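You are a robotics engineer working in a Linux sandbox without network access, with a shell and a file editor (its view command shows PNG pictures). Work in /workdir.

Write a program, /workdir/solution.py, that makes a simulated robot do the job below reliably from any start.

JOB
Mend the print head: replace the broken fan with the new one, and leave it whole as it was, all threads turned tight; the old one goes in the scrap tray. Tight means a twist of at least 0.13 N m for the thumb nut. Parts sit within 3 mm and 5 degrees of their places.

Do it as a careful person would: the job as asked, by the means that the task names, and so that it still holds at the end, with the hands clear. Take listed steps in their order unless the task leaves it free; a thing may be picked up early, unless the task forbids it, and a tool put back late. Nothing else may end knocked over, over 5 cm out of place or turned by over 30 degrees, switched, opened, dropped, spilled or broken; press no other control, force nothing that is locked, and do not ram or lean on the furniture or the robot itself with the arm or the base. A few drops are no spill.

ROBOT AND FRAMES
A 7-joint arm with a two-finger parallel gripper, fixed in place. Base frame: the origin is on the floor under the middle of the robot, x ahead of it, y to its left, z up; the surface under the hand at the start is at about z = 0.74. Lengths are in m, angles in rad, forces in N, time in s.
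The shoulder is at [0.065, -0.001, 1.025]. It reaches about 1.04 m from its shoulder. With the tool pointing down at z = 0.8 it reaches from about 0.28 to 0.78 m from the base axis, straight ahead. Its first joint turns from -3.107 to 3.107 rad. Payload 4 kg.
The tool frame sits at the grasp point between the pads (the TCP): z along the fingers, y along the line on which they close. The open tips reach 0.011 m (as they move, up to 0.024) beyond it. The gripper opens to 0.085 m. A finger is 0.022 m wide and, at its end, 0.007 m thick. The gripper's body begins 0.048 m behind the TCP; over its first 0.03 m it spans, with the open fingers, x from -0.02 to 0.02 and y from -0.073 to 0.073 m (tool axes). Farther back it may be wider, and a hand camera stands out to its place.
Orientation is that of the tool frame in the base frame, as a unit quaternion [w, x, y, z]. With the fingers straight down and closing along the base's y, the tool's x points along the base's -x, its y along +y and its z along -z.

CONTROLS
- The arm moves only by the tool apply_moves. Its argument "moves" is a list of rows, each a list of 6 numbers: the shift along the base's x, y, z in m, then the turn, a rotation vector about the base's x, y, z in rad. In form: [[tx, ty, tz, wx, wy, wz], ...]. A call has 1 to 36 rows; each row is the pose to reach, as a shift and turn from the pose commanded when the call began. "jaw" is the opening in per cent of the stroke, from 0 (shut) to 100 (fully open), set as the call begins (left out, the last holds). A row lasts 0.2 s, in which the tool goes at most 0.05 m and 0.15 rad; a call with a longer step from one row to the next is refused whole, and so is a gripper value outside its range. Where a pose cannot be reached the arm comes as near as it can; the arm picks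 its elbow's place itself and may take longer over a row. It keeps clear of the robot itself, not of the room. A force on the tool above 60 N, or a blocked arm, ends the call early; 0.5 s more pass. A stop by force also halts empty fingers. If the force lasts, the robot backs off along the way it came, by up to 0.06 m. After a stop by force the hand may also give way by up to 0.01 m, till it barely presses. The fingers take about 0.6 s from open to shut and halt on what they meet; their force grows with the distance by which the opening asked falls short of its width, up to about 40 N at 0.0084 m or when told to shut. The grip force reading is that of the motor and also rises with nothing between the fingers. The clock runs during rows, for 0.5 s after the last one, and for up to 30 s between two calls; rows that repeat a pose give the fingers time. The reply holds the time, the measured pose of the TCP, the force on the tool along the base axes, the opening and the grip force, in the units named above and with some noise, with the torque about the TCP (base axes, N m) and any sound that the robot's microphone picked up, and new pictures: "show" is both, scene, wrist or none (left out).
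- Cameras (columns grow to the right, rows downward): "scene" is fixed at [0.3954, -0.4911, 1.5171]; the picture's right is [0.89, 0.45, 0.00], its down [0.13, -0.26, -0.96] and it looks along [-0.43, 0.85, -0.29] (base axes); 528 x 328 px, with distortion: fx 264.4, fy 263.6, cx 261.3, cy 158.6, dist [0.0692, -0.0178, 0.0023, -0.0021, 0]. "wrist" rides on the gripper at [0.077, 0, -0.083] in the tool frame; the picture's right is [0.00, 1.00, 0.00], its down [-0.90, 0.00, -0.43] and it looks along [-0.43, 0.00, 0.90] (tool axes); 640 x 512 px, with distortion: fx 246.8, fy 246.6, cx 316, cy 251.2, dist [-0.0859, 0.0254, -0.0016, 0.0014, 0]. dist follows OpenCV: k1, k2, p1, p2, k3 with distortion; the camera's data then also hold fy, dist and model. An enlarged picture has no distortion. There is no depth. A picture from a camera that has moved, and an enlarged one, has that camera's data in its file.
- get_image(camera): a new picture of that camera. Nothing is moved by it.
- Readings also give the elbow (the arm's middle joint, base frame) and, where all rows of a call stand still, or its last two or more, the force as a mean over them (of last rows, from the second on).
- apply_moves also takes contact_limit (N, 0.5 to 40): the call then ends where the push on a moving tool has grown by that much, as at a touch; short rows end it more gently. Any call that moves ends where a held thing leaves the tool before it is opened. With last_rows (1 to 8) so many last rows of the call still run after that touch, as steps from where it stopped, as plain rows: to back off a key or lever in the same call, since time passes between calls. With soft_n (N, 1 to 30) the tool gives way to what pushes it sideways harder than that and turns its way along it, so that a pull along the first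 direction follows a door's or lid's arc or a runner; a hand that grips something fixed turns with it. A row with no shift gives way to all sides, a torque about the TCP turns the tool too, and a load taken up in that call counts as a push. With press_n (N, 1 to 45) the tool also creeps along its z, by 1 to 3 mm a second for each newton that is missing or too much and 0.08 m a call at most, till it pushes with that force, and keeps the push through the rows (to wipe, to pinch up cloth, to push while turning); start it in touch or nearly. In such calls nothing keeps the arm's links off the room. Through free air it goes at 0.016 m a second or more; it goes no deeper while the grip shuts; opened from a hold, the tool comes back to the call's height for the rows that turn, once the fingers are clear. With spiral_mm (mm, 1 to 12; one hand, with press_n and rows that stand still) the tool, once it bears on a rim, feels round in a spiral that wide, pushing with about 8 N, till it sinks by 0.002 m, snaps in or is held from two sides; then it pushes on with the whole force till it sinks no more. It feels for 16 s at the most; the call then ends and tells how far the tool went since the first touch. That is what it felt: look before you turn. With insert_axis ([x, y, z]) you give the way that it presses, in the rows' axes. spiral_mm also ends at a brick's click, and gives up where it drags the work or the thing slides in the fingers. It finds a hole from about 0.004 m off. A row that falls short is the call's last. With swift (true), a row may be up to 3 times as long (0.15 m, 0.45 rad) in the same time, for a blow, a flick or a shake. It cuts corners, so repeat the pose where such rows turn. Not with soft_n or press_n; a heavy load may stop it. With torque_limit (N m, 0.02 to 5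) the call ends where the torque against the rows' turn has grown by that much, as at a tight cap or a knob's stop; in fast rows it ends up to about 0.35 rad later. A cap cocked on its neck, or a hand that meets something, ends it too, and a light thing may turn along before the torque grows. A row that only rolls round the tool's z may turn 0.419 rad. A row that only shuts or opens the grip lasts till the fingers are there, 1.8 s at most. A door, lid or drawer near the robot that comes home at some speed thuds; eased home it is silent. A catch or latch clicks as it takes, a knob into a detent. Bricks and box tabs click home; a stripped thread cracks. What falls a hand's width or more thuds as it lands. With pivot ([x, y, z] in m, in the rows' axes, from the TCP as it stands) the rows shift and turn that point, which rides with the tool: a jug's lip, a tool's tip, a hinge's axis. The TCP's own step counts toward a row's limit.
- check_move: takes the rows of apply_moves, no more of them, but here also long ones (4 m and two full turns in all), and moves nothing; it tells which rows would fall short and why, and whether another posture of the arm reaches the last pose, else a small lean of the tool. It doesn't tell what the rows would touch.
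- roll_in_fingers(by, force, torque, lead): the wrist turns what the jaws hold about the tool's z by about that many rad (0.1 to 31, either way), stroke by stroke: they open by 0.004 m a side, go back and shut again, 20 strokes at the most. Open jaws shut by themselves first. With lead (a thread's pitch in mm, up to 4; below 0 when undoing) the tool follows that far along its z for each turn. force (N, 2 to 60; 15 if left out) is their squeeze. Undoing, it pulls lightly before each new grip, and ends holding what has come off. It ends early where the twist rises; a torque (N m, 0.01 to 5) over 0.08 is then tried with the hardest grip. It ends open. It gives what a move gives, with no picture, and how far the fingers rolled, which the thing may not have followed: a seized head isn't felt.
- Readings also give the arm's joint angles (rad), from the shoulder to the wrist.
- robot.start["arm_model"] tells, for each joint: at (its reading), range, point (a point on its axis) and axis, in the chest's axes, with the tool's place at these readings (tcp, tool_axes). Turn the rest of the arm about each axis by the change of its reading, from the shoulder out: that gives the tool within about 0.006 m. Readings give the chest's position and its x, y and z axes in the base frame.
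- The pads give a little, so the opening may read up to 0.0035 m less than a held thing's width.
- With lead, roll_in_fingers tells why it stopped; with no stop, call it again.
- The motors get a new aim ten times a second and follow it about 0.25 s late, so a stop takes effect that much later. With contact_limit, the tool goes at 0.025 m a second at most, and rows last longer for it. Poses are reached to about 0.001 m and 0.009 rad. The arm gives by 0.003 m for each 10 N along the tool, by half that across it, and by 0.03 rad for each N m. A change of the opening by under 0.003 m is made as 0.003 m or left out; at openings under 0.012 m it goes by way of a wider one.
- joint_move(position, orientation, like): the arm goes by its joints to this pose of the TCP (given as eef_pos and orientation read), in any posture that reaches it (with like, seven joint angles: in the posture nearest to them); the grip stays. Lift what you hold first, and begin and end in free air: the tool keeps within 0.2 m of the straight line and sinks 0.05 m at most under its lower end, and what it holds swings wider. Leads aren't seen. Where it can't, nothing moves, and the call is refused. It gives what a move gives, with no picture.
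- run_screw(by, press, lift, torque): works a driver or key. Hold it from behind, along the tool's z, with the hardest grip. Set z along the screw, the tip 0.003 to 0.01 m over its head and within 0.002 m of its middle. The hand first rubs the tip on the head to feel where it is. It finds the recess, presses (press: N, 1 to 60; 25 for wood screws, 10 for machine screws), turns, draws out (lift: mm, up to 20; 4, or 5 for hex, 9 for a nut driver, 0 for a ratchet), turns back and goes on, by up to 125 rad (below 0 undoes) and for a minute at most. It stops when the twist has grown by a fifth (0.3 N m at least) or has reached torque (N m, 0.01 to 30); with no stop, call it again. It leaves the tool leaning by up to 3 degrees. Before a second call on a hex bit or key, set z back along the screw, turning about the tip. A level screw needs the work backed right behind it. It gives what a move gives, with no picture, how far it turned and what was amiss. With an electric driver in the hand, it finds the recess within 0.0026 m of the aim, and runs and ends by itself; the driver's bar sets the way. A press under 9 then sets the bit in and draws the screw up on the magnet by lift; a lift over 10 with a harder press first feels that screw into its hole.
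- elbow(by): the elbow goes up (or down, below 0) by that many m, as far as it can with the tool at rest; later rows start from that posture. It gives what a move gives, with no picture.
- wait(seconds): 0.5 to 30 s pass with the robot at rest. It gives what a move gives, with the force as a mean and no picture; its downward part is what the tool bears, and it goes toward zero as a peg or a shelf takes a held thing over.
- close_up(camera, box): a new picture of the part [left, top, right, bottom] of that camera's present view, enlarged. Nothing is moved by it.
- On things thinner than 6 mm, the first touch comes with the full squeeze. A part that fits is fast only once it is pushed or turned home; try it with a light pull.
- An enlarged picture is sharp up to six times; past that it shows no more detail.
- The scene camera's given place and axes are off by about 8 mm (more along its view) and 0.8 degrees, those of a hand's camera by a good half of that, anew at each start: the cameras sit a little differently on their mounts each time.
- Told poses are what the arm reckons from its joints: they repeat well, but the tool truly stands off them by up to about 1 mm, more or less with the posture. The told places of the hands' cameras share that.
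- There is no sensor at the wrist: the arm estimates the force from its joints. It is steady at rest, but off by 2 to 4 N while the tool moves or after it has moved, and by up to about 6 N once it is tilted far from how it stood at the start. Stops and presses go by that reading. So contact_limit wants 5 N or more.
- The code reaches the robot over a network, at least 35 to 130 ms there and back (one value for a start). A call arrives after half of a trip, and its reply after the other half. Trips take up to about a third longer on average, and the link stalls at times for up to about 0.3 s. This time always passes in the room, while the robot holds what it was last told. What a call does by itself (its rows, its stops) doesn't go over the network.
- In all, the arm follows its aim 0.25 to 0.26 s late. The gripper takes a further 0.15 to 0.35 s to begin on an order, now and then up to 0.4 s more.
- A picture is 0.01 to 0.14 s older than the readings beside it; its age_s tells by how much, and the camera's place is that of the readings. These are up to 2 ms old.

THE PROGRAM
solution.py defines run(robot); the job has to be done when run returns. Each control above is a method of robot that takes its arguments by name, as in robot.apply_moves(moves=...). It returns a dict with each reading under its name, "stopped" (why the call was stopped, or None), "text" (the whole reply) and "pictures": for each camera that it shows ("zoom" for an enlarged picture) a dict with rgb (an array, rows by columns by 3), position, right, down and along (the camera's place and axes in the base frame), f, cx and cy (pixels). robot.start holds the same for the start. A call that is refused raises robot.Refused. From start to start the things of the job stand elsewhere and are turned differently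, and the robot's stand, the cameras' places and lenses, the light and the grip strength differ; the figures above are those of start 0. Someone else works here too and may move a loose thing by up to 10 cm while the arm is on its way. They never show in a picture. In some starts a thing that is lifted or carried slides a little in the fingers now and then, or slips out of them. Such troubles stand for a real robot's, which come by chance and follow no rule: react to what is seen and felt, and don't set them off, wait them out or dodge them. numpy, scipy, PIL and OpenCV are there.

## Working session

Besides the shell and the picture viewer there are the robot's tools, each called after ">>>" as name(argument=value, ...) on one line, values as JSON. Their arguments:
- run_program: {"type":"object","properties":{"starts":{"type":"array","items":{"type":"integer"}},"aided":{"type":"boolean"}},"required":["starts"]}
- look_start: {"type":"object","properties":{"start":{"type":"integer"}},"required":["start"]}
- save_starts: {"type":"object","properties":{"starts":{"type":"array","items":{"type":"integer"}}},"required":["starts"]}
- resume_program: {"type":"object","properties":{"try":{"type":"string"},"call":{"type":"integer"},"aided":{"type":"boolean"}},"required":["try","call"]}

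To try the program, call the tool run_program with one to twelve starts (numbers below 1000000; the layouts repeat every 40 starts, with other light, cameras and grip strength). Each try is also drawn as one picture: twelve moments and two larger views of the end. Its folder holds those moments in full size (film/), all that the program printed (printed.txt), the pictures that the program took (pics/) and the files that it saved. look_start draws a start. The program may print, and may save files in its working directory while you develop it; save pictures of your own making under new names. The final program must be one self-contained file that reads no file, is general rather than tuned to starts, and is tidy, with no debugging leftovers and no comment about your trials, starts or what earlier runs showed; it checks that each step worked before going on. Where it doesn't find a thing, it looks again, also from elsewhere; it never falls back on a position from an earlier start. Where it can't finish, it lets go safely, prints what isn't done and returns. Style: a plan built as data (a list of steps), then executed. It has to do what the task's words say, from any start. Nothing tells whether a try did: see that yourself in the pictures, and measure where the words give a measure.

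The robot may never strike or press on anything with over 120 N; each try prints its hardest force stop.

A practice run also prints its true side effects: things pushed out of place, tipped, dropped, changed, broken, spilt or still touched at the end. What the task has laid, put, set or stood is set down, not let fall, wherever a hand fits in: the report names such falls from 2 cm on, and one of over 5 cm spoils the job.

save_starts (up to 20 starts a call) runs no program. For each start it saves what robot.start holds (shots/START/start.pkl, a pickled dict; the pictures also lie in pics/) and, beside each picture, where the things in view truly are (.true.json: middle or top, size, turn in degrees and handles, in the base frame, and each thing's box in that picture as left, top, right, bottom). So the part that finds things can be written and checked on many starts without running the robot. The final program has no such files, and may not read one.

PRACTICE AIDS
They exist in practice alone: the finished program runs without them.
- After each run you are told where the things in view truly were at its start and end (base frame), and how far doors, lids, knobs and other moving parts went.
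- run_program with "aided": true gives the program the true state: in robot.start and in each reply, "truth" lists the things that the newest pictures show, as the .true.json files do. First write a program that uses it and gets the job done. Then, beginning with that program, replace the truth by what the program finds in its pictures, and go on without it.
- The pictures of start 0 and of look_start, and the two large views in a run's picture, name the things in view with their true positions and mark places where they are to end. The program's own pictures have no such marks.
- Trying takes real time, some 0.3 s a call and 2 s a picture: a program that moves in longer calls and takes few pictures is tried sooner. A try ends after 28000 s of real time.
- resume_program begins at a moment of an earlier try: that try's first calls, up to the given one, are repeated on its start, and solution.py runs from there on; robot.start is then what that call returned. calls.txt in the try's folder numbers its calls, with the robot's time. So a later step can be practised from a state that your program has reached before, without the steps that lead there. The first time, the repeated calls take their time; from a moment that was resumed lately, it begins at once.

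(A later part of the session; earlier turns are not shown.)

```bash
cd /workdir && cat src/c_job.py
```

```text
# --------------------------------------------------------------- the parts

STUD_TOP = 70.7 * MM
THREAD_START = 67.3 * MM
STROKE = np.radians(80)
STROKE_LEAD = 0.2 * MM
JAW_SLACK = 8 * MM
HOVER = 48 * MM
PITCHES = np.arange(-5, 12) / 10
SURE = 0.6

# A way to grip a part: the frame between the pads, with y along their closing; the width there;
# how far the fingertips go past; the level in the part that they stay over, if any; and whether
# the part can be put on the studs when it is gripped so.
Hold = namedtuple("Hold", "frame width bite flange proper")
Grasp = namedtuple("Grasp", "hand hold")


def holds(height, width, bite, turns, flange=None, roll=0.0, proper=True):
    return [Hold(Pose.of(0, 0, height * MM, turn, 0, roll), width * MM, bite * MM,
                 flange and flange * MM, proper) for turn in turns]


SIDES = QUARTER * np.arange(4)
NUT_HOLDS = [*holds(8.5, 19.4, 6.5, np.arange(24) * np.pi / 12),
             *holds(6.5, 13, 6.5, [0], roll=QUARTER, proper=False),
             *holds(6.5, 13, 6.5, [0], roll=-QUARTER, proper=False)]
GUARD_HOLDS = [*holds(10.3, 14.5, 5, SIDES + QUARTER / 2, flange=5.3),
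               *holds(2, 50.8, 6, SIDES, proper=False)]
FAN_HOLDS = holds(7.5, 50, 5.5, SIDES)
NUT_OPENING = NUT_HOLDS[0].width + JAW_SLACK


class Part:
    """A loose thing: how it is gripped, where it belongs, and where it was last seen.

    turn is the hand's yaw to the head while it takes the part off or puts it on.
    """

    def __init__(self, name, shape, boxes, ways=(), turn=0.0, seat=(0, 0, 0)):
        self.name, self.shape, self.boxes, self.holds, self.turn = name, shape, boxes, ways, turn
        self.seat = Pose.of(*np.array(seat) * MM)
        self.corners = np.vstack([piece.corners for piece in shape.pieces])
        self.pose = None
        self.missing, self.tumbled = True, False

    def place(self, pose):
        self.pose, self.missing = pose, False
        self.tumbled = pose.tilt > 0.15

    def lose(self, pose):
        self.pose, self.missing, self.tumbled = pose, True, True

    def bottom(self, pose):
        return pose(self.corners)[:, 2].min()


class Scene:
    """What is known of the bench, the head and the loose parts."""

    def __init__(self):
        self.head = self.bench = None
        self.held = self.hold = self.grip = None
        self.parts = {part.name: part for part in (
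            Part("front nut", NUT, NUT_BOXES, NUT_HOLDS, QUARTER, (-20, -20, 63)),
            Part("rear nut", NUT, NUT_BOXES, NUT_HOLDS, QUARTER, (20, 20, 63)),
            Part("guard", GUARD, GUARD_BOXES, GUARD_HOLDS, QUARTER / 2, (0, 0, 59)),
            Part("broken fan", OLD_FAN, FAN_BOXES, FAN_HOLDS, QUARTER, (0, 0, 44)),
            Part("new fan", NEW_FAN, FAN_BOXES, FAN_HOLDS, QUARTER, (0, 0, 44)),
            Part("scrap tray", TRAY, TRAY_BOXES))}
        self.tray = self.parts["scrap tray"]

    def seat(self, part):
        return self.head * part.seat

    def lift(self, part):
        """How high a part stands over its seat."""
        return part.pose.p[2] - self.seat(part).p[2]

    def on_studs(self, part):
        return (part is not self.held and not part.missing and not part.tumbled
                and apart(part.pose.p, self.seat(part).p) < 3 * MM)

    def in_tray(self, part):
        if part is self.held or part.missing or self.tray.missing:
            return False
        corners = self.tray.pose.local(part.pose(part.corners))
        return (abs(corners) < np.array([62, 52, 30]) * MM).all()

    def others(self, part):
        return [other for other in self.parts.values()
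                if other not in (part, self.held) and not other.missing]

    def solids(self, part=None):
        """Everything on the bench but a part, as poses with boxes."""
        return [(self.head, HEAD_BOXES)] + [(other.pose, other.boxes) for other in self.others(part)]

    def headroom(self, points):
        """How far points have to rise to pass safely over everything."""
        skyline = np.full(len(points), self.head.p[2] + 33 * MM)
        for pose, boxes in self.solids():
            for corners in pose(box_points(boxes, 2)).reshape(-1, 8, 3):
                middle = corners.mean(0)
                aside = apart(points, middle) - apart(corners, middle).max() - 10 * MM
                skyline = np.maximum(skyline, corners[:, 2].max() + 10 * MM - aside.clip(0))
        return max(0.0, (skyline - points[:, 2]).max())

    def clearance(self, points, part, floor):
        """How near points come to anything but a part that rises over a floor."""
        distances = [self.bench.read(self.bench.headway, points) + 0.4 * (points[:, 2] - floor)]
        for pose, boxes in self.solids(part):
            tall = pose(box_points(boxes, 2))[:, 2].reshape(-1, 8).max(1) > floor + 2 * MM
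            distances += list(np.linalg.norm(gaps(boxes[tall], pose.local(points)), axis=2))
        return np.min(distances)

    def landing(self, part, eye, point):
        """The first place on the line of sight to a point at which a part could rest."""
        line = np.linspace(point, eye, 300)
        feet = line - UP * part.shape.centre[2]
        solid = np.any([~gaps(boxes, pose.local(feet)).any(2).all(0)
                        for pose, boxes in self.solids(part)], axis=0)
        return line[np.flatnonzero(solid).max(initial=0)]

    def could_lie(self, part, point):
        """Whether a point is on the bench and not taken by the part's twin."""
        ring = point + 1.8 * part.shape.radius * np.array(
            [direction(k * np.pi / 8) for k in range(16)])
        on_bench = (self.bench.read(self.bench.inland, point) > 0
                    or self.bench.read(self.bench.bare, ring).mean() > 0.4)
        return on_bench and all(
            np.linalg.norm(point - other.pose(other.shape.centre)) > 0.8 * part.shape.radius
            for other in self.others(part) if other.boxes is part.boxes)

    def free_spot(self, part, elbow_room, shoulder, reach):
        """The bare place within reach that is nearest to the head and has room round a part."""
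        bench = self.bench
        points, room = bench.points[bench.bare.ravel()], bench.room[bench.bare]
        for other in self.others(part):
            room = np.minimum(room, apart(points, other.pose.p) - 1.2 * other.shape.radius)
        lack = (part.shape.radius + elbow_room - room).clip(0)
        exposure = (0.09 - bench.inland[bench.bare]).clip(0)
        stretch = (apart(points, shoulder) - reach).clip(0)
        return points[np.argmin(apart(points, self.head.p) + 20 * (lack + stretch) + 3 * exposure)]


class Lookout(Scene):
    """Moves the hand over the bench and finds the things on it."""

    def __init__(self, robot):
        super().__init__()
        self.robot = robot
        self.arm = Arm(robot)
        self.eye = Eye(robot, self.arm)
        self.jaw_offsets = [0.0]

    def work_yaw(self, turn, period=np.pi):
        """The easiest yaw of the hand that stands at that turn to the head."""
        return nearest(self.head.yaw + turn, self.arm.easy_yaw(self.head.p), period)

    def bulk(self, opening=None):
        """Points of the hand, and of what it holds, in the hand's frame."""
        points = [hand_points(self.arm.width), hand_points(opening or self.arm.width)]
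        return np.vstack(points + ([self.grip(box_points(self.held.boxes))] if self.held else []))

    def travel(self, goal, opening=None):
        """Goes to a pose by a way that clears the head and whatever lies on the bench."""
        start, end = self.arm.aim, self.arm.state(goal)
        count = max(apart(start[:3], end[:3]) / 0.024, abs(end - start)[3:].max() / 0.25)
        way = np.linspace(start, end, 2 + int(count))
        if self.head:
            bulk = self.bulk(opening)
            way[:, 2] += [self.headroom(Pose.of(*state)(bulk)) for state in way]
        self.arm.fly([*way, end], step=0.035 if self.held else 0.045, opening=opening)
        self.check_hold()

    def look_at(self, point, height, yaw=None, ahead=0.04, pitch=0.0):
        """Goes to where the camera has a point in plain view."""
        yaw = self.arm.easy_yaw(point) if yaw is None else yaw
        pose = self.arm.leaned(Pose.of(*point, yaw, pitch) * Pose.of(ahead, 0, height), point)
        opening = None if self.held else 0.085
        if self.head:
            pose = pose.raised(self.headroom(pose(self.bulk(opening))))
        self.travel(pose, opening)

    def load(self):
        """The held part as something that blocks the camera's sight."""
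        if not self.held:
            return []
        return [(self.arm.hand * self.grip, self.held.boxes + np.tile([-5 * MM, 5 * MM], 3))]

    def check_hold(self):
        if self.held and self.arm.width < self.hold.width / 3:
            raise Trouble(f"the {self.held.name} slipped out of the fingers")

    # ---- the head and the bench

    def sight_head(self, guess, slack):
        """The head's pose in an enlarged picture, or None, and that picture."""
        blockers = [(guess, HEAD_BOXES[2:]), (guess, STACK_BOXES)]
        view = self.eye.zoom(guess(HEAD.centre), HEAD.radius, blockers)
        turns = [guess.turned(UP * angle, guess.p) for angle in spread(3 * slack, 0.03)]
        start = seek(view, HEAD, turns, flat_grid(slack, search_step(HEAD) / 2))
        match = fit([view], HEAD, start, STANDING)
        return (match.pose if match.share > SURE else None), view

    def find_head(self):
        hand = self.arm.hand
        self.arm.shift(UP * max(BENCH_HEIGHT + 0.36 - hand.p[2], 0))
        self.arm.raise_elbow()
        foot = np.r_[self.arm.shoulder[:2], BENCH_HEIGHT]
        for turn in (0, 0.7, -0.7, 1.4, -1.4):
            self.look_at(foot - 0.52 * direction(self.arm.easy_yaw(hand.p) + turn), 0.4)
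            view = self.eye.wide()
            places = blobs(view, HEAD, BENCH_HEIGHT + HEAD.centre[2], 6)
            for guess in candidates(view, HEAD, places)[:2]:
                self.head, _ = self.sight_head(guess, 0.012)
                if self.head:
                    self.look_at(self.head.p, 0.36)
                    self.bench = Bench(self.head, [view, self.eye.wide()], self.arm.shoulder)
                    return
        raise Failure("the print head is not to be found")

    def measure_head(self):
        """Looks at the head from all round, which tells its pose and the camera's mount."""
        sightings = []
        for turn, height, ahead, pitch in ((0, 0.18, 0.03, 0), (1.5, 0.13, 0.03, 0),
                                           (0.8, 0.12, 0.05, 0), (0, 0.13, 0.02, 0.3),
                                           (-0.8, 0.12, 0.05, 0), (-1.5, 0.14, 0.04, -0.2)):
            for part in self.parts.values():
                if part.holds and part.name != "new fan":
                    part.place(self.seat(part))
            self.look_at(self.head.p, height, self.work_yaw(0, QUARTER) + turn, ahead, pitch)
            pose, view = self.sight_head(self.head, 0.014 if len(sightings) < 2 else 0.007)
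            if pose:
                sightings.append((view.told, view.camera.inverse() * pose))
                self.head, error = self.eye.calibrate(sightings, pose)
        if len(sightings) < 5 or error > 1.2 * MM:
            raise Trouble("the views of the head do not agree")

    def map_bench(self, wanted=()):
        views = []
        for middle in self.bench.halves():
            self.look_at(middle, 0.3)
            views.append(self.eye.wide(self.load()))
            for part in wanted:
                if part.missing:
                    self.spot_upright(part, views[-1])
        self.bench = Bench(self.head, views, self.arm.shoulder)

    def survey(self, *names):
        wanted = [self.parts[name] for name in names]
        self.map_bench(wanted)
        for part in wanted:
            self.find(part)

    # ---- parts whose place is roughly known

    def measure(self, part, guess, slack):
        """A part's pose near a guess from an enlarged picture, or None if it isn't there."""
        shape = part.shape
        centre = guess(shape.centre)
        blockers = self.load() + (self.solids(part) if part.tumbled else [])
        view = self.eye.zoom(centre, 1.3 * shape.radius + slack + 8 * MM, blockers)
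        angles = headings(shape) - headings(shape)[len(headings(shape)) // 2]
        turns = [guess.turned(UP * angle, centre) for angle in angles]
        match = fit([view], shape, seek(view, shape, turns, flat_grid(slack, search_step(shape) / 2)),
                    LYING)
        return match.pose if match.share > SURE else None

    def measure_on_studs(self, part):
        """The pose of a part that is on the studs, at whatever height, or None if it isn't."""
        shape = part.shape
        guess = Pose.of(*self.seat(part).p[:2], part.pose.p[2], part.pose.yaw)
        view = self.eye.zoom(guess(shape.centre), 1.3 * shape.radius + 12 * MM)
        start = seek(view, shape, [guess], grid([0], [0], spread(6 * MM, MM)))
        match = fit([view], shape, start, SEATED if shape.symmetry else THREADED)
        return match.pose.upright() if match.share > SURE and match.pose.tilt < 0.1 else None

    def confirm(self, part, slack=9 * MM):
        """Measures a part afresh from where the hand is. Tells if it is still there."""
        seated = self.on_studs(part)
        pose = self.measure_on_studs(part) if seated else self.measure(part, part.pose, slack)
        if pose:
            part.place(pose)
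        elif seated:
            part.lose(part.pose)
        else:
            part.missing = True
        return not part.missing

    def measure_grip(self):
        """Measures how the held part sits in the fingers. Tells if it could be made out."""
        shape, hand = self.held.shape, self.arm.hand
        guess, tips = hand * self.grip, hand([0, 0, -0.018])
        view = self.eye.zoom(guess(shape.centre) - UP * 3 * MM, 1.3 * shape.radius + 12 * MM)
        swings = spread(0.3, 0.06) if shape.symmetry else [0.0]
        spins = spread(0.12, 0.12) if shape is GUARD else [0.0]
        poses = [guess.turned(guess.R[:, 2] * spin, guess.p).turned(hand.R[:, 1] * swing, tips)
                 for swing in swings for spin in spins]
        shifts = grid(spread(6 * MM, 1.5 * MM), [0], np.arange(-12, 4, 1.5) * MM) @ hand.R.T
        match = fit([view], shape, seek(view, shape, poses, shifts), HELD, hand.R)
        if match.share > SURE:
            self.grip = hand.inverse() * match.pose
            self.jaw_offsets.append(self.grip(shape.centre)[1])
        return match.share > SURE

    # ---- parts whose place is not known

    def places(self, part, view):
        """Places of a wide picture at which a part may be."""
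        level = self.head.p[2] + part.shape.centre[2]
        places = blobs(view, part.shape, level, 40)
        if part.tumbled:
            places = [self.landing(part, view.camera.p, place) for place in places]
        return [place for place in places if self.could_lie(part, place)]
< truncated lines 318-481 >
... gripping it anew as needed."""
        for _ in range(5):
            if self.held is not part:
                self.pick_up(part)
            if self.well_held():
                return
            self.park()
        raise Trouble(f"the {part.name} does not come upright")

    def let_go(self, pose):
        """Opens the fingers and draws them off the held part, which is at the pose."""
        part, self.held = self.held, None
        if pose.tilt < (0.5 if part.shape.symmetry else 0.2):
            part.place(Pose.of(*pose(part.shape.centre)[:2], part.bottom(pose), pose.yaw))
        else:
            part.lose(pose)
        self.arm.jaw(max(self.arm.width, self.hold.width) + JAW_SLACK)
        self.arm.shift(self.arm.hand.R[:, 2] * HOVER)

    def putting(self, point):
        """The hand's pose that brings the held part down on a point as upright as can be."""
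        part, best, least = self.held, None, np.inf
        points = hand_points(self.hold.width + JAW_SLACK)
        level = np.clip(-np.arctan2(self.grip.R[0, 2], self.grip.R[2, 2]), PITCHES[0], PITCHES[-1])
        for pitch in (level, *PITCHES):
            for turn in spread(2.1, 0.3):
                hand = Pose.of(yaw=self.work_yaw(part.turn) + turn, pitch=pitch)
                pose = hand * self.grip
                lowest = min(part.bottom(pose), hand(points)[:, 2].min() - MM)
                hand = hand.shifted(point - [*pose(part.shape.centre)[:2], lowest])
                cost = 2 * pose.tilt + 0.1 * abs(pitch)
                if cost < least and self.arm.reaches(hand):
                    cost += self.drawbacks(part, hand, points, point[2])
                    if cost < least:
                        best, least = hand, cost
        if best is None:
            raise Failure(f"the place for the {part.name} is out of reach")
        return best

    def lower(self, hand, height):
        """Lowers the hand from a height over a pose until it bears. Returns how high it stayed."""
        if not self.arm.feel(-UP * (height + 4 * MM), 6, step=0.003):
            self.arm.feel(-UP * 5 * MM, 6, step=0.002)
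        self.check_hold()
        return self.arm.hand.p[2] - hand.p[2]

    def set_down(self, point):
        self.measure_grip()
        hand = self.putting(point)
        self.travel(hand.raised(0.02))
        stayed = self.lower(hand, 0.02)
        if stayed > 0.013:
            self.shunned.append(hand)
            raise Trouble(f"something is in the way of the {self.held.name}")
        self.let_go(hand * self.grip)

    def park(self):
        """Sets the held part down on a bare place of the mat."""
        part = self.held
        for _ in range(3):
            point = self.free_spot(part, 0.032 if self.well_held() else 0.06,
                                   self.arm.shoulder, self.arm.span - 0.03)
            self.travel(self.putting(point).raised(0.055))
            view = self.eye.wide(self.load())
            patch = flat_grid(part.shape.radius + 0.01, 3 * MM)
            patch = point + patch[apart(patch, 0) < patch.max()]
            if (view.sees(patch) & ~self.bench.shows_mat(view, patch)).mean() < 0.06:
                break
            self.map_bench()
        self.set_down(point)
        if not part.missing:
            self.confirm(part)

    def over_studs(self, part, height, yaw):
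        """Lowers the held part toward a height on the studs until it bears on something.

        Returns how high over that it stayed.
        """
        seat = self.seat(part)
        drop = STUD_TOP + 6 * MM - height
        pose = Pose.of(*seat.p[:2], self.head.p[2] + height, yaw + self.grip.yaw)
        if part.shape.symmetry:
            pose = Pose.of(*pose.p, nearest(seat.yaw, pose.yaw, QUARTER))
        self.travel((pose * self.grip.inverse()).raised(drop + 8 * MM))
        if not self.measure_grip() or not self.well_held():
            self.park()
            raise Trouble(f"the {part.name} has shifted in the fingers")
        hand = pose * self.grip.inverse()
        self.arm.settle(hand.raised(drop))
        return hand, self.lower(hand, drop)

    # ---- the threads

    def around(self, nut, yaw, lift):
        """The hand's state with the fingers round a nut that is so far up its stud."""
        pose = Pose.of(*self.seat(nut).raised(lift).p, yaw)
        return self.arm.state(self.gripping(pose, nut.holds[0]))

    def stroke_yaws(self):
        """The ends of the stroke in which the fingers clear the guard's knob."""
        middle = self.work_yaw(QUARTER / 2)
        return middle - STROKE / 2, middle + STROKE / 2

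    def stroke(self, nut, yaw, lifts, shut, pull=0.0):
        """Shuts or opens the jaws, then turns the hand about a stud to a yaw."""
        yaws = np.linspace(self.arm.aim[3], yaw, 5)
        states = [self.around(nut, *row) for row in zip(yaws, np.linspace(*lifts, 5))]
        if np.linalg.norm((self.arm.aim - states[0])[:3]) < 0.3 * MM:
            del states[0]
        if pull:
            states.append(states[-1] + [0, 0, pull, 0, 0, 0])
        stopped = self.arm.send([self.arm.aim, *states], 0 if shut else NUT_OPENING)
        if stopped:
            raise Trouble(stopped)

    def engage(self, nut, yaw):
        """Puts the open fingers round a nut that was just measured on its stud."""
        lift = max(self.lift(nut), 0.0)
        hand = Pose.of(*self.around(nut, yaw, lift))
        self.travel(hand.raised(0.02), NUT_OPENING)
        self.straddle(nut, hand)
        return lift

    def unscrew(self, nut):
        """Turns a nut off its stud, with a light pull after each stroke, and lifts it."""
        low, high = self.stroke_yaws()
        lift = self.engage(nut, low)
        for _ in range(45):
            height = self.arm.hand.p[2]
            lifts = lift, max(lift, min(lift + STROKE_LEAD, 5.4 * MM))
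            self.stroke(nut, high, lifts, shut=True, pull=2 * MM)
            lift = lifts[1]
            if self.arm.hand.p[2] - height > 1.3 * MM:
                self.held, self.hold = nut, nut.holds[0]
                self.grip = self.gripping(Pose.of(), self.hold).inverse()
                if not self.arm.feel(UP * 0.012, 12):
                    self.check_hold()
                    return
                self.held = None
            self.stroke(nut, low, (lift, lift), shut=False)
        raise Trouble(f"the {nut.name} does not come off")

    def start_thread(self, nut):
        """Sets the held nut on its stud so that the thread holds it."""
        _, stayed = self.over_studs(nut, THREAD_START, self.stroke_yaws()[1])
        if stayed > 1.2 * MM:
            self.arm.feel_for_hole()
        start = Pose.of(*self.arm.aim)
        turns = [start.turned(-UP * angle, self.seat(nut).p) for angle in np.linspace(0, STROKE, 12)]
        stopped = self.arm.send([self.arm.state(pose.raised(-0.8 * MM)) for pose in turns])
        self.check_hold()
        if stopped or not self.arm.tug():
            self.arm.feel(UP * 0.012, 12)
            raise Trouble(f"the {nut.name} does not catch the thread")
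        self.let_go(self.seat(nut).raised(THREAD_START - nut.seat.p[2]))

    def run_down(self, nut):
        """Turns a nut down its stud until it is about to meet the guard."""
        low, high = self.stroke_yaws()
        lift = self.engage(nut, high)
        for _ in range(round(min(lift, 5 * MM) / STROKE_LEAD) - 2):
            self.stroke(nut, low, (lift, lift - STROKE_LEAD), shut=True)
            lift -= STROKE_LEAD
            self.stroke(nut, high, (lift, lift), shut=False)
        self.arm.shift(UP * HOVER)
        nut.place(self.seat(nut).raised(lift))

    def wrench(self, nut):
        """One slow tightening stroke. Returns how often the pads rode over the nut's ridges.

        They do so, and force the jaws apart, only at a twist well over the one asked for.
        """
        low, high = self.stroke_yaws()
        self.arm.send([self.around(nut, high, 0)] * 3, 0)
        slips, least = 0, self.arm.width
        for yaw in np.linspace(high, low, 14)[1:]:
            stopped = self.arm.send([self.around(nut, yaw, 0)])
            if stopped or abs(self.arm.width - nut.holds[0].width) > 3 * MM:
                raise Trouble(stopped or f"the fingers missed the {nut.name}")
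            if self.arm.width > least + 0.55 * MM:
                slips, least = slips + 1, self.arm.width
            if slips == 2:
                break
            least = min(least, self.arm.width)
        self.stroke(nut, high, (0, 0), shut=False)
        return slips


# ----------------------------------------------------------------- the job

class Job(Handler):
    """The steps of the plan. Each goes on from whatever state the parts are in."""

    def put_aside(self, name):
        part = self.parts[name]
        for _ in range(4):
            if self.held is not part:
                self.find(part)
                if not part.tumbled and part.pose.p[2] < self.head.p[2] + 2 * MM:
                    return
                self.pick_up(part)
            self.park()
        raise Trouble(f"the {part.name} does not come to lie flat")

    def scrap(self, name):
        fan, tray = self.parts[name], self.tray
        if self.held is not fan:
            self.find(fan)
        if not self.in_tray(fan):
            self.take(fan)
            for _ in range(4):
                self.find(tray)
                self.travel(self.putting(tray.pose([0, 0, 4 * MM])).raised(0.075))
                if self.confirm(tray, 0.018):
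                    self.set_down(tray.pose([0, 0, 4 * MM]))
                    break
        self.check_scrap(fan)

    def check_scrap(self, fan):
        self.look_at(self.tray.pose.p, 0.11, ahead=0)
        if not self.confirm(self.tray, 0.018):
            self.find(self.tray)
        if self.held is fan or fan.missing or not self.confirm(fan) or not self.in_tray(fan):
            raise Trouble(f"the {fan.name} is not seen in the scrap tray")

    def mount(self, name):
        part = self.parts[name]
        if self.held is not part:
            self.find(part)
        if not self.on_studs(part) or self.lift(part) > 1.5 * MM:
            self.take(part)
            hand, stayed = self.over_studs(part, part.seat.p[2], self.work_yaw(part.turn))
            length = STUD_TOP - part.seat.p[2]
            if stayed > 0.6 * length:
                self.arm.feel_for_hole()
                stayed = self.lower(hand, self.arm.hand.p[2] - hand.p[2])
            if stayed > 0.6 * length:
                self.arm.feel(UP * 0.012, 20)
                raise Trouble(f"the {part.name} does not go on the studs")
            self.let_go((hand * self.grip).upright())
        else:
            self.approach(part)
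        if not self.confirm(part) or abs(self.lift(part)) > 1.5 * MM:
            raise Trouble(f"the {part.name} does not sit flat on the head")

    def screw_on(self, name):
        nut = self.parts[name]
        if self.held is not nut:
            self.find(nut)
        if not self.on_studs(nut):
            self.take(nut)
            self.start_thread(nut)
        self.approach(nut)
        while self.on_studs(nut) and self.lift(nut) > 1.5 * MM:
            before = self.lift(nut)
            self.run_down(nut)
            self.approach(nut)
            if self.on_studs(nut) and self.lift(nut) > max(before - 1.5 * MM, 1.5 * MM):
                self.unscrew(nut)
        if not self.on_studs(nut):
            raise Trouble(f"the {nut.name} did not run down its stud")

    def tighten(self, name):
        nut = self.parts[name]
        self.screw_on(name)
        self.engage(nut, self.stroke_yaws()[1])
        slips = 0
        for _ in range(14):
            slips += self.wrench(nut)
            if slips >= 2:
                self.arm.shift(UP * HOVER)
                return
        raise Trouble(f"the {nut.name} does not get tight")

    def inspect(self, *names):
        self.look_at(self.seat(self.parts["guard"]).p, 0.07, self.work_yaw(-QUARTER / 2), ahead=0)
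        for part in (self.parts[name] for name in names):
            if not self.confirm(part) or abs(self.lift(part)) > 1.5 * MM:
                raise Failure(f"the {part.name} is not seen in its place")

    def withdraw(self):
        self.look_at(self.head.p, 0.22, ahead=0.08)

    def recover(self):
        """After trouble: notes a lost part, and draws the hand clear."""
        if self.held and self.arm.width < self.hold.width / 3:
            self.held.lose(self.arm.hand * self.grip)
            self.held = None
        elif not self.held and self.arm.reading["finger_force"] > 5:
            self.arm.jaw(self.arm.width + JAW_SLACK)
        self.arm.follow([self.arm.aim + np.r_[self.arm.hand.R[:, 2] * 0.02, 0, 0, 0]], 0.01)

    def give_up(self):
        """Sets down what the hand holds and takes the hand away."""
        self.recover()
        if self.held:
            self.park()
        if self.head:
            self.withdraw()


Step = namedtuple("Step", "what action arguments")

PLAN = [
    Step("find the print head", Job.find_head, ()),
    Step("measure the print head", Job.measure_head, ()),
    Step("find the scrap tray and the new fan", Job.survey, ("scrap tray", "new fan")),
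    Step("take off the front thumb nut", Job.put_aside, ("front nut",)),
    Step("take off the rear thumb nut", Job.put_aside, ("rear nut",)),
    Step("take off the fan guard", Job.put_aside, ("guard",)),
    Step("put the broken fan in the scrap tray", Job.scrap, ("broken fan",)),
    Step("put the new fan on the studs", Job.mount, ("new fan",)),
    Step("put the fan guard back", Job.mount, ("guard",)),
    Step("screw on the front thumb nut", Job.screw_on, ("front nut",)),
    Step("screw on the rear thumb nut", Job.screw_on, ("rear nut",)),
    Step("tighten the front thumb nut", Job.tighten, ("front nut",)),
    Step("tighten the rear thumb nut", Job.tighten, ("rear nut",)),
    Step("check that the broken fan is in the tray", Job.scrap, ("broken fan",)),
    Step("check the print head", Job.inspect, ("front nut", "rear nut")),
    Step("take the hand away", Job.withdraw, ()),
]
ATTEMPTS = 8


def perform(job, step):
    for _ in range(ATTEMPTS):
        try:
            return step.action(job, *step.arguments)
        except (Trouble, job.robot.Refused) as trouble:
            print(f"{step.what}: {trouble}")
            job.recover()
    raise Failure("every attempt failed")


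def run(robot):
    job = Job(robot)
    for index, step in enumerate(PLAN):
        try:
            perform(job, step)
        except (Failure, robot.Refused) as failure:
            print(f"Stopped: {failure}.")
            print("Not done: " + "; ".join(left.what for left in PLAN[index:]) + ".")
            try:
                job.give_up()
            except (Trouble, Failure, robot.Refused) as trouble:
                print(f"The hand could not be cleared: {trouble}.")
            return
    print("The print head is mended.")
```

```bash
cd /workdir && sed -n 312,485p src/c_job.py
```

```text
        """Places of a wide picture at which a part may be."""
        level = self.head.p[2] + part.shape.centre[2]
        places = blobs(view, part.shape, level, 40)
        if part.tumbled:
            places = [self.landing(part, view.camera.p, place) for place in places]
        return [place for place in places if self.could_lie(part, place)]

    def spot_upright(self, part, view):
        for guess in candidates(view, part.shape, self.places(part, view)[:10])[:3]:
            pose = self.measure(part, guess, 6 * MM)
            if pose:
                part.place(pose)
                return

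    def spot_tumbled(self, part, view):
        shape, glimpses = part.shape, []
        for place in self.places(part, view)[:5]:
            close = self.eye.zoom(place, 1.5 * shape.radius + 15 * MM, self.solids(part))
            glimpses.append((close, glimpse(close, shape, place)))
        for close, matches in sorted(glimpses, key=lambda entry: -entry[1][0].merit)[:2]:
            if part.missing and matches[0].share > 0.5:
                self.examine(part, close, [match.pose for match in matches])

    def examine(self, part, view, poses):
        """Tells from further views in which of the poses, and how high, a part lies."""
        shape, views = part.shape, [view]
        centre = poses[0](shape.centre)
        for turn in (-1.3, 1.3):
            self.look_at(centre, 0.08, self.arm.easy_yaw(centre) + turn, ahead=0)
            views.append(self.eye.zoom(centre, 1.5 * shape.radius + 15 * MM, self.solids(part)))
        match = best_match(views, shape, poses)
        if match.share > SURE:
            part.place(settled(match.pose, shape, self.head.p[2]))

    def lookouts(self, part):
        """Where to look for a part (point, height, turn), starting at its last place."""
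        if part.pose is not None:
            for height, turn in ((0.22, 0), (0.17, 1.2)):
                yield np.r_[part.pose.p[:2], self.head.p[2]], height, turn
        for turn in (0, -1.2, 1.2):
            for middle in self.bench.halves():
                yield middle, 0.26, turn
            yield self.head.p, 0.17, turn

    def find(self, part):
        """Searches the bench for a part if it is missing."""
        for point, height, turn in self.lookouts(part):
            if not part.missing:
                return
            self.look_at(point, height, self.arm.easy_yaw(point) + turn)
            view = self.eye.wide(self.load())
            if part.tumbled:
                self.spot_tumbled(part, view)
            else:
                self.spot_upright(part, view)
                part.tumbled = part.missing and part is not self.tray
        if part.missing:
            raise Failure(f"the {part.name} is not to be found")


class Handler(Lookout):
    """Picks parts up, however they lie, and sets them down."""

    def __init__(self, robot):
        super().__init__(robot)
        self.shunned = []

    def gripping(self, pose, hold, pitch=0.0):
        """The hand's pose for a hold on a part, with the fingers closing level or nearly so."""
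        frame = pose * hold.frame
        roll = np.arcsin(np.clip(frame.R[2, 1], -1, 1))
        offset = Pose.of(0, -np.median(self.jaw_offsets), tip_depth(hold.width) - hold.bite)
        return Pose.of(*frame.p, frame.yaw, 0, roll) * Pose.of(pitch=pitch) * offset

    def drawbacks(self, part, hand, points, floor):
        """What speaks against a pose of the open hand at a part, apart from the pitch."""
        room = self.clearance(hand(points), part, floor)
        detour = abs(nearest(hand.yaw - self.work_yaw(part.turn), 0))
        failures = sum(apart(hand.p, old.p) < 0.015 and np.trace(hand.R.T @ old.R) > 2.8
                       for old in self.shunned)
        return (np.interp(room, [0, 1.5 * MM, 4 * MM, 15 * MM], [9, 1.2, 0.3, 0])
                + 0.03 * detour + 1.5 * failures)

    def grasps(self, part):
        """The feasible grasps of a lying part, each with the cost of setting the part upright."""
        pose, floor = part.pose, part.bottom(part.pose)
        for hold in part.holds:
            square = self.gripping(pose, hold)
            if abs(square.R[2, 1]) > 0.45:
                continue
            ahead, aside, up = pose.R[:, 2] @ square.R
            lean = np.arctan2(ahead, up)
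            points = hand_points(hold.width + JAW_SLACK)
            for pitch in (*PITCHES, np.clip(lean, PITCHES[0], PITCHES[-1])):
                hand = start = self.gripping(pose, hold, pitch)
                if hold.flange:
                    sunk = hold.flange - pose.local(hand(points))[:, 2].min()
                    hand = hand.shifted(pose.R[:, 2] * max(sunk, 0))
                hand = hand.raised(max(floor + 2 * MM - hand(points)[:, 2].min(), 0))
                shallow = np.linalg.norm(hand.p - start.p)
                left = np.hypot(abs((lean - pitch + PITCHES + np.pi) % (2 * np.pi) - np.pi).min(), aside)
                regrip = not hold.proper or abs(lean - pitch) + abs(aside) > 0.1
                cost = 0.5 * regrip + 2 * left + 0.2 * abs(pitch) + abs(square.R[2, 1])
                for extra in (0, 3 * MM, 6 * MM):
                    if shallow + extra < hold.bite + 3 * MM and self.arm.reaches(hand):
                        yield cost + 40 * (shallow + 2 * extra), Grasp(hand.raised(extra), hold)

    def best_grasp(self, part):
        if self.on_studs(part):
            yaw = self.work_yaw(part.turn)
            hold = part.holds[0]
            pose = Pose.of(*part.pose.p, yaw - hold.frame.yaw)
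            if part.shape.symmetry:
                pose = Pose.of(*pose.p, nearest(part.pose.yaw, pose.yaw, QUARTER))
            return Grasp(self.gripping(pose, hold), hold)
        best, least = None, 9.0
        for cost, grasp in sorted(self.grasps(part), key=lambda entry: entry[0]):
            if cost < least:
                points = hand_points(grasp.hold.width + JAW_SLACK)
                cost += self.drawbacks(part, grasp.hand, points, part.bottom(part.pose))
            if cost < least:
                best, least = grasp, cost
        if best is None:
            raise Failure(f"the fingers cannot get at the {part.name}")
        return best

    def approach(self, part):
        """Brings the open hand over a part and measures it from there. Returns the grasp."""
        for _ in range(5):
            self.find(part)
            planned = self.best_grasp(part)
            self.travel(planned.hand.backed(HOVER), planned.hold.width + JAW_SLACK)
            if self.confirm(part):
                grasp = self.best_grasp(part)
                if (apart(grasp.hand.p, planned.hand.p) < 6 * MM
                        and np.trace(grasp.hand.R.T @ planned.hand.R) > 2.85
                        and grasp.hold.width == planned.hold.width):
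                    return grasp
        raise Trouble(f"the {part.name} is not where it was seen")

    def straddle(self, part, hand):
        """Lowers the open fingers round a part."""
        self.arm.settle(hand.backed(0.02))
        touched = self.arm.feel(-hand.R[:, 2] * 0.02, 8, step=0.005)
        if touched and hand.local(self.arm.hand.p)[2] > 2.5 * MM:
            self.shunned.append(hand)
            raise Trouble(f"the fingers met something on the way to the {part.name}")

    def pick_up(self, part):
        hand, hold = self.approach(part)
        if part.shape is NUT and self.on_studs(part):
            self.unscrew(part)
            return
        height = 0.01 + (STUD_TOP - self.head.local(part.pose.p)[2] if self.on_studs(part) else 0)
        self.straddle(part, hand)
        self.arm.jaw(0)
        self.held, self.hold, self.grip = part, hold, self.arm.hand.inverse() * part.pose
        if abs(self.arm.width - hold.width) > 3 * MM or self.arm.feel(UP * max(height, 0.01), 20):
            self.shunned.append(hand)
            self.let_go(part.pose)
            part.lose(part.pose)
            raise Trouble(f"the {part.name} did not come up in the fingers")
        self.check_hold()

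    def well_held(self):
        """Whether the held part is gripped the way it has to be for the studs."""
        return self.hold.proper and self.grip.tilt < 0.12

    def take(self, part):
        """Gets a part squarely into the hand, setting it down and gripping it anew as needed."""
        for _ in range(5):
            if self.held is not part:
                self.pick_up(part)
            if self.well_held():
```

```bash
cd /workdir && cat src/z_debug.py dev/drop.py dev/brief.py dev/ev.py dev/tight.py dev/show.py dev/load.py; ls runs | tail -20
```

```text
# ================= development logging (not part of the final program) =================
import pickle as _pk, traceback as _tb
np.set_printoptions(precision=1, suppress=True, linewidth=200)
_S = dict(n=0, calls=0, job=None, t=0.0, pic=None)
import builtins as _bi
def _log(*a):
    with open('log.txt', 'a') as f: _bi.print(*a, file=f)
def print(*a):
    _log('>>', *a); _bi.print(f"[{_S['calls']}]", *a)
class _Proxy:
    def __init__(s, r): s._r = r; s.start = r.start; s.Refused = r.Refused
    def __getattr__(s, name):
        f = getattr(s._r, name)
        def call(**kw):
            _S['calls'] += 1
            r = f(**kw)
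            if name in ('get_image', 'close_up'):
                _S['pic'] = list(r['pictures'].values())[0]; _S['truth'] = r.get('truth')
            else:
                _S['t'] = r['time']
                o = {k: (round(v, 3) if isinstance(v, float) else v) for k, v in kw.items() if k != 'moves'}
                m = kw.get('moves', [[0]*6]); tail = ' | '.join(r['text'].split('chest axes')[-1].split('\n')[1:])
                j = _S['job']; p = np.array(r['eef_pos']); p = j.head.local(p) if j and j.head else p
                _log(f"  #{_S['calls']} {r['time']:.0f}s {name[:5]} n={len(m)} d={np.array(m[-1][:3])*1e3} {o} -> {p*1e3} w={r['grip_width']*1e3:.1f} F={r['ft_force']} Tz={r['ft_torque'][2]} j3={r['joint angles'][2]:.1f} j7={r['joint angles'][6]:.1f} {(r['stopped'] or '')[:60]} {tail[:150] if 'stopped in row' not in tail or 'heard' in tail else ''}")
            return r
        return call
def _rel(p):
    j = _S['job']; q = j.head.inverse() * p if j and j.head else p
    return f"{q.p*1e3} yaw={np.degrees(q.yaw):.1f} tilt={np.degrees(q.tilt):.1f}"
_view0 = Eye.view
def _view(self, picture, blockers):
    v = _view0(self, picture, blockers); _S['n'] += 1; j = _S['job']
    d = dict(picture=picture, mount=self.mount, blockers=[(b[0].p, b[0].R, b[1]) for b in v.blockers], truth=_S.get('truth'), call=_S['calls'],
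             reading={k: x for k, x in self.arm.reading.items() if k not in ('pictures', 'truth')}, head=(j.head.p, j.head.R) if j and j.head else None,
             parts={k: (p.pose.p, p.pose.R, p.missing) for k, p in j.parts.items() if p.pose} if j else {}, held=j.held.name if j and j.held else None)
    _pk.dump(d, open(f"v{_S['n']:03d}.pkl", 'wb')); v.number = _S['n']
    _log(f"  #{_S['calls']} picture v{_S['n']:03d} {'wide' if 'dist' in picture else 'zoom'}")
    return v
Eye.view = _view
_fit0 = fit
def _name(shape): return [k for k, v in globals().items() if v is shape and k.isupper()][0]
def fit(views, shape, start, doubt, axes=np.eye(3)):
    m = _fit0(views, shape, start, doubt, axes)
    if doubt is LOOSE: return m
    j = _S['job']; extra = ''
    if j.held and j.held.shape is shape: g = j.arm.hand.inverse() * m.pose; extra = f" in hand {g.p*1e3} tilt={np.degrees(g.tilt):.1f} (was {j.grip.p*1e3})"
    _log(f"    fit v{views[0].number:03d} {_name(shape)} share={m.share:.2f} {_rel(m.pose)}{extra}")
    return m
_gl0 = glimpse
def glimpse(view, shape, place):
    r = _gl0(view, shape, place); m = r[0]
    _log(f"    glimpse v{view.number:03d} {_name(shape)} at {_S['job'].head.local(place)*1e3} share={m.share:.2f} merit={m.merit:.0f} {_rel(m.pose)}")
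    _pk.dump(dict(place=place, shape=_name(shape)), open(f"g{view.number:03d}.pkl", 'wb'))
    return r
_bm0 = best_match
def best_match(views, shape, poses):
    m = _bm0(views, shape, poses)
    _log(f"    examine {[v.number for v in views]} {_name(shape)} share={m.share:.2f} merit={m.merit:.0f} {_rel(m.pose)} centre={_S['job'].head.local(m.pose(shape.centre))*1e3} | truth {_tr(shape)}")
    return m
def _tr(shape):
    n = dict(NUT='thumb nut', GUARD='fan guard', NEW_FAN='new fan', OLD_FAN='broken fan', TRAY='scrap tray')[_name(shape)]
    return [(_S['job'].head.local(t['centre']) * 1e3, t.get('tilt')) for t in _S.get('truth') or [] if t['name'] == n and 'centre' in t]
_bg0 = Handler.best_grasp
def _bg(self, part):
    g = _bg0(self, part)
    if not self.on_studs(part):
        st = self.arm.state(g.hand); _log(f"    grasp {part.name} w={g.hold.width*1e3:.0f} yaw-easy={st[3]-self.arm.easy_yaw(g.hand.p):.2f} pitch={st[4]:.2f} roll={st[5]:.2f} part tilt={part.pose.tilt:.2f}")
    return g
Handler.best_grasp = _bg
_pt0 = Handler.putting
def _pt(self, point):
    h = _pt0(self, point); st = self.arm.state(h)
    _log(f"    putting {self.held.name} at {self.head.local(point)*1e3} yaw-easy={st[3]-self.arm.easy_yaw(h.p):.2f} pitch={st[4]:.2f} part tilt={(h*self.grip).tilt:.2f}")
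    return h
Handler.putting = _pt
_cal0 = Eye.calibrate
def _cal(self, s, h):
    r = _cal0(self, s, h); _log(f"    mount {self.mount*1e3} head {r[0].p*1e3} yaw {np.degrees(r[0].yaw):.2f} err {r[1]*1e3:.2f}"); return r
Eye.calibrate = _cal
_init0 = Job.__init__
def _init(self, robot): _S['job'] = None; _init0(self, robot); _S['job'] = self
Job.__init__ = _init
_perform0 = perform
def perform(job, step):
    _log(f"== {step.what} (t={_S['t']:.0f}, call {_S['calls']})")
    st = {k: v for k, v in job.__dict__.items() if k not in ('robot', 'arm', 'eye', 'bench')}
    return _perform0(job, step)
_run0 = run
def run(robot):
    _S.update(n=0, calls=0, job=None, t=0.0)
    try: _run0(_Proxy(robot))
    except Exception: print('CRASH', _tb.format_exc())

# ---- dev only: forced drops
import zlib as _z
_D = dict(rng=None, left=0)
_follow0 = Arm.follow
def _follow(self, waypoints, step=0.04, **o):
    j = _S['job']
    if _D['rng'] is None:
        _D['rng'] = np.random.default_rng(_z.crc32(j.eye.first.image.tobytes()) + SALT); _D['left'] = DROPS; _D['done'] = {}
    rng = _D['rng']
    if j.held and len(waypoints) > 1 and _D['left'] > 0 and j.well_held() and _D['done'].get(j.held.name, 0) < PER_PART and rng.random() < CHANCE:
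        _D['left'] -= 1; _D['done'][j.held.name] = _D['done'].get(j.held.name, 0) + 1
        k = rng.integers(1, len(waypoints) + 1)
        _follow0(self, waypoints[:k], step, **o)
        if rng.random() < WILD:
            a = self.aim + [0, 0, 0.04, 0, 0, 0]; b = a + [0, 0, 0, 0, rng.uniform(0.6, 1.1), 0]
            _follow0(self, [a, b], step)
        print(f'(forced drop of the {j.held.name} at {j.head.local((self.hand * j.grip).p) * 1e3})')
        self.send([self.aim] * 3, self.width + 0.02); self.send([self.aim + [0, 0, .015, 0, 0, 0]] * 2); self.send([self.aim] * 2, 0)
        self.aim = self.aim; return 'the held thing left the tool'
    return _follow0(self, waypoints, step, **o)
Arm.follow = _follow
SALT, DROPS, PER_PART, CHANCE, WILD = 1, 6, 2, 0.6, 0.3
import sys,re,os
# print log with stroke series folded
lines=open([f for f in (sys.argv[1]+'/log.txt',sys.argv[1]+'/printed.txt') if os.path.exists(f)][0]).read().split('\n')
a=int(sys.argv[2]) if len(sys.argv)>2 else 0; b=int(sys.argv[3]) if len(sys.argv)>3 else 10**9
cur=0; buf=[]
def flush():
    global buf
    if len(buf)>8:
        for l in buf[:2]: print(l)
        print(f'     ... {len(buf)-6} strokes')
        for l in buf[-4:]: print(l)
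    else:
        for l in buf: print(l)
    buf=[]
for l in lines:
    m=re.match(r'\s*#(\d+)',l)
    if m: cur=int(m.group(1))
    if not a<=cur<=b: continue
    l=re.sub(r'\s+',' ',l).replace('[ ','[').replace("'contact_limit'",'cl').replace("'torque_limit'",'tl').replace("'jaw'",'jaw').replace('apply ','').replace('{} ','')[:200]
    l=re.sub(r'stopped in row (\d+)\S* ?',r'STOP\1 ',l)
    if 'picture' in l and '#' in l: continue
    if re.search(r'n=[567] .*jaw: (0.0|31.765)',l) and re.search(r'd=\[-?0\.\d? -?0\.\d? -?[012]\.',l): buf.append(l)
    else: flush(); print(l)
flush()
import sys,re
# vision and planning events only
for run in sys.argv[1].split(','):
    print('#####',run); cur=0
    a=int(sys.argv[2]) if len(sys.argv)>2 else 0; b=int(sys.argv[3]) if len(sys.argv)>3 else 10**9
    for l in open(f'runs/{run}/log.txt'):
        m=re.match(r'\s*#(\d+)',l)
        if m: cur=int(m.group(1)); continue
        if a<=cur<=b and 'mount [' not in l and 'HEAD' not in l: print(cur,re.sub(r'\s+',' ',l).replace('[ ','[').replace('array','')[:230])
import sys,re,glob
for run in sorted(glob.glob(f'runs/{sys.argv[1]}*')):
    t=open(run+'/log.txt').read()
    for m in re.finditer(r'== tighten the (\w+).*?(?===|\Z)',t,re.S):
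        body=m.group(0); out=[]; cur=None
        for l in body.split('\n'):
            w=re.search(r' w=([\d.]+)',l)
            if not w: continue
            w=float(w.group(1))
            if w<23:
                if cur is None: cur=[]; out.append(cur)
                cur.append(w)
            else: cur=None
        lo=min([min(c) for c in out]) if out else 0
        z=re.findall(r'NUT share=\S+ \[.*? ([\d.]+) *\]',body)
        print(run[5:],m.group(1),z,lo,' '.join(''.join(str(round((w-lo)/0.38)) for w in c) for c in out))
# show.py run_dir cols scale n n n ...
import sys,pickle,numpy as np,cv2
sys.path.insert(0,'/workdir/dev')
from common import mont
d0=sys.argv[1]; ims=[]
for n in sys.argv[4:]:
    r=d0
    if ':' in n: r,n=n.split(':'); r='runs/'+r
    d=pickle.load(open(f'{r}/v{int(n):03d}.pkl','rb'))
    im=cv2.resize(d['picture']['rgb'][:,:,::-1],(640,512)).copy(); cv2.putText(im,n,(5,25),0,0.9,(0,255,255),2); ims.append(im)
    if d['truth'] and d['head']:
        p,R=d['head']
        print(n,[(t['name'],((np.array(t['centre'])-p)@R*1e3).round().tolist(),t.get('tilt')) for t in d['truth'] if 'centre' in t and 'leaf' not in t['name'] and 'tray' not in t['name']])
mont(ims,int(sys.argv[2]),float(sys.argv[3]))
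from common import *
import importlib.util
src=''.join(open(f'/workdir/src/{n}.py').read() for n in ('a_vision','b_arm','c_job'))
exec(compile(src,'sol','exec'),globals())
def load(run,n):
    d=pickle.load(open(f'/workdir/runs/{run}/v{n:03d}.pkl','rb'))
    v=View(d['picture'],d['mount'],[(Pose(p,R),b) for p,R,b in d['blockers']]); v.d=d
    v.head=Pose(*d['head']) if d['head'] else None
    return v
def rel(v,p):
    q=v.head.inverse()*p; return f"{q.p*1e3} yaw={np.degrees(q.yaw):.1f} tilt={np.degrees(q.tilt):.1f}"
def draw(v,shape,pose,col=(0,0,255),im=None):
    im=bgr(v) if im is None else im
    pts,_,_=outline(v,shape,pose); return dots(im,v.project(pose(pts)),col,24)
015_start5
015_start9
016_start13
016_start14
016_start2
016_start9
017_start5
018_start5
019_start2
019_start21
019_start33
019_start36
019_start7
019_start9
020_start10
020_start2
020_start24
020_start35
020_start36
020_start9
```

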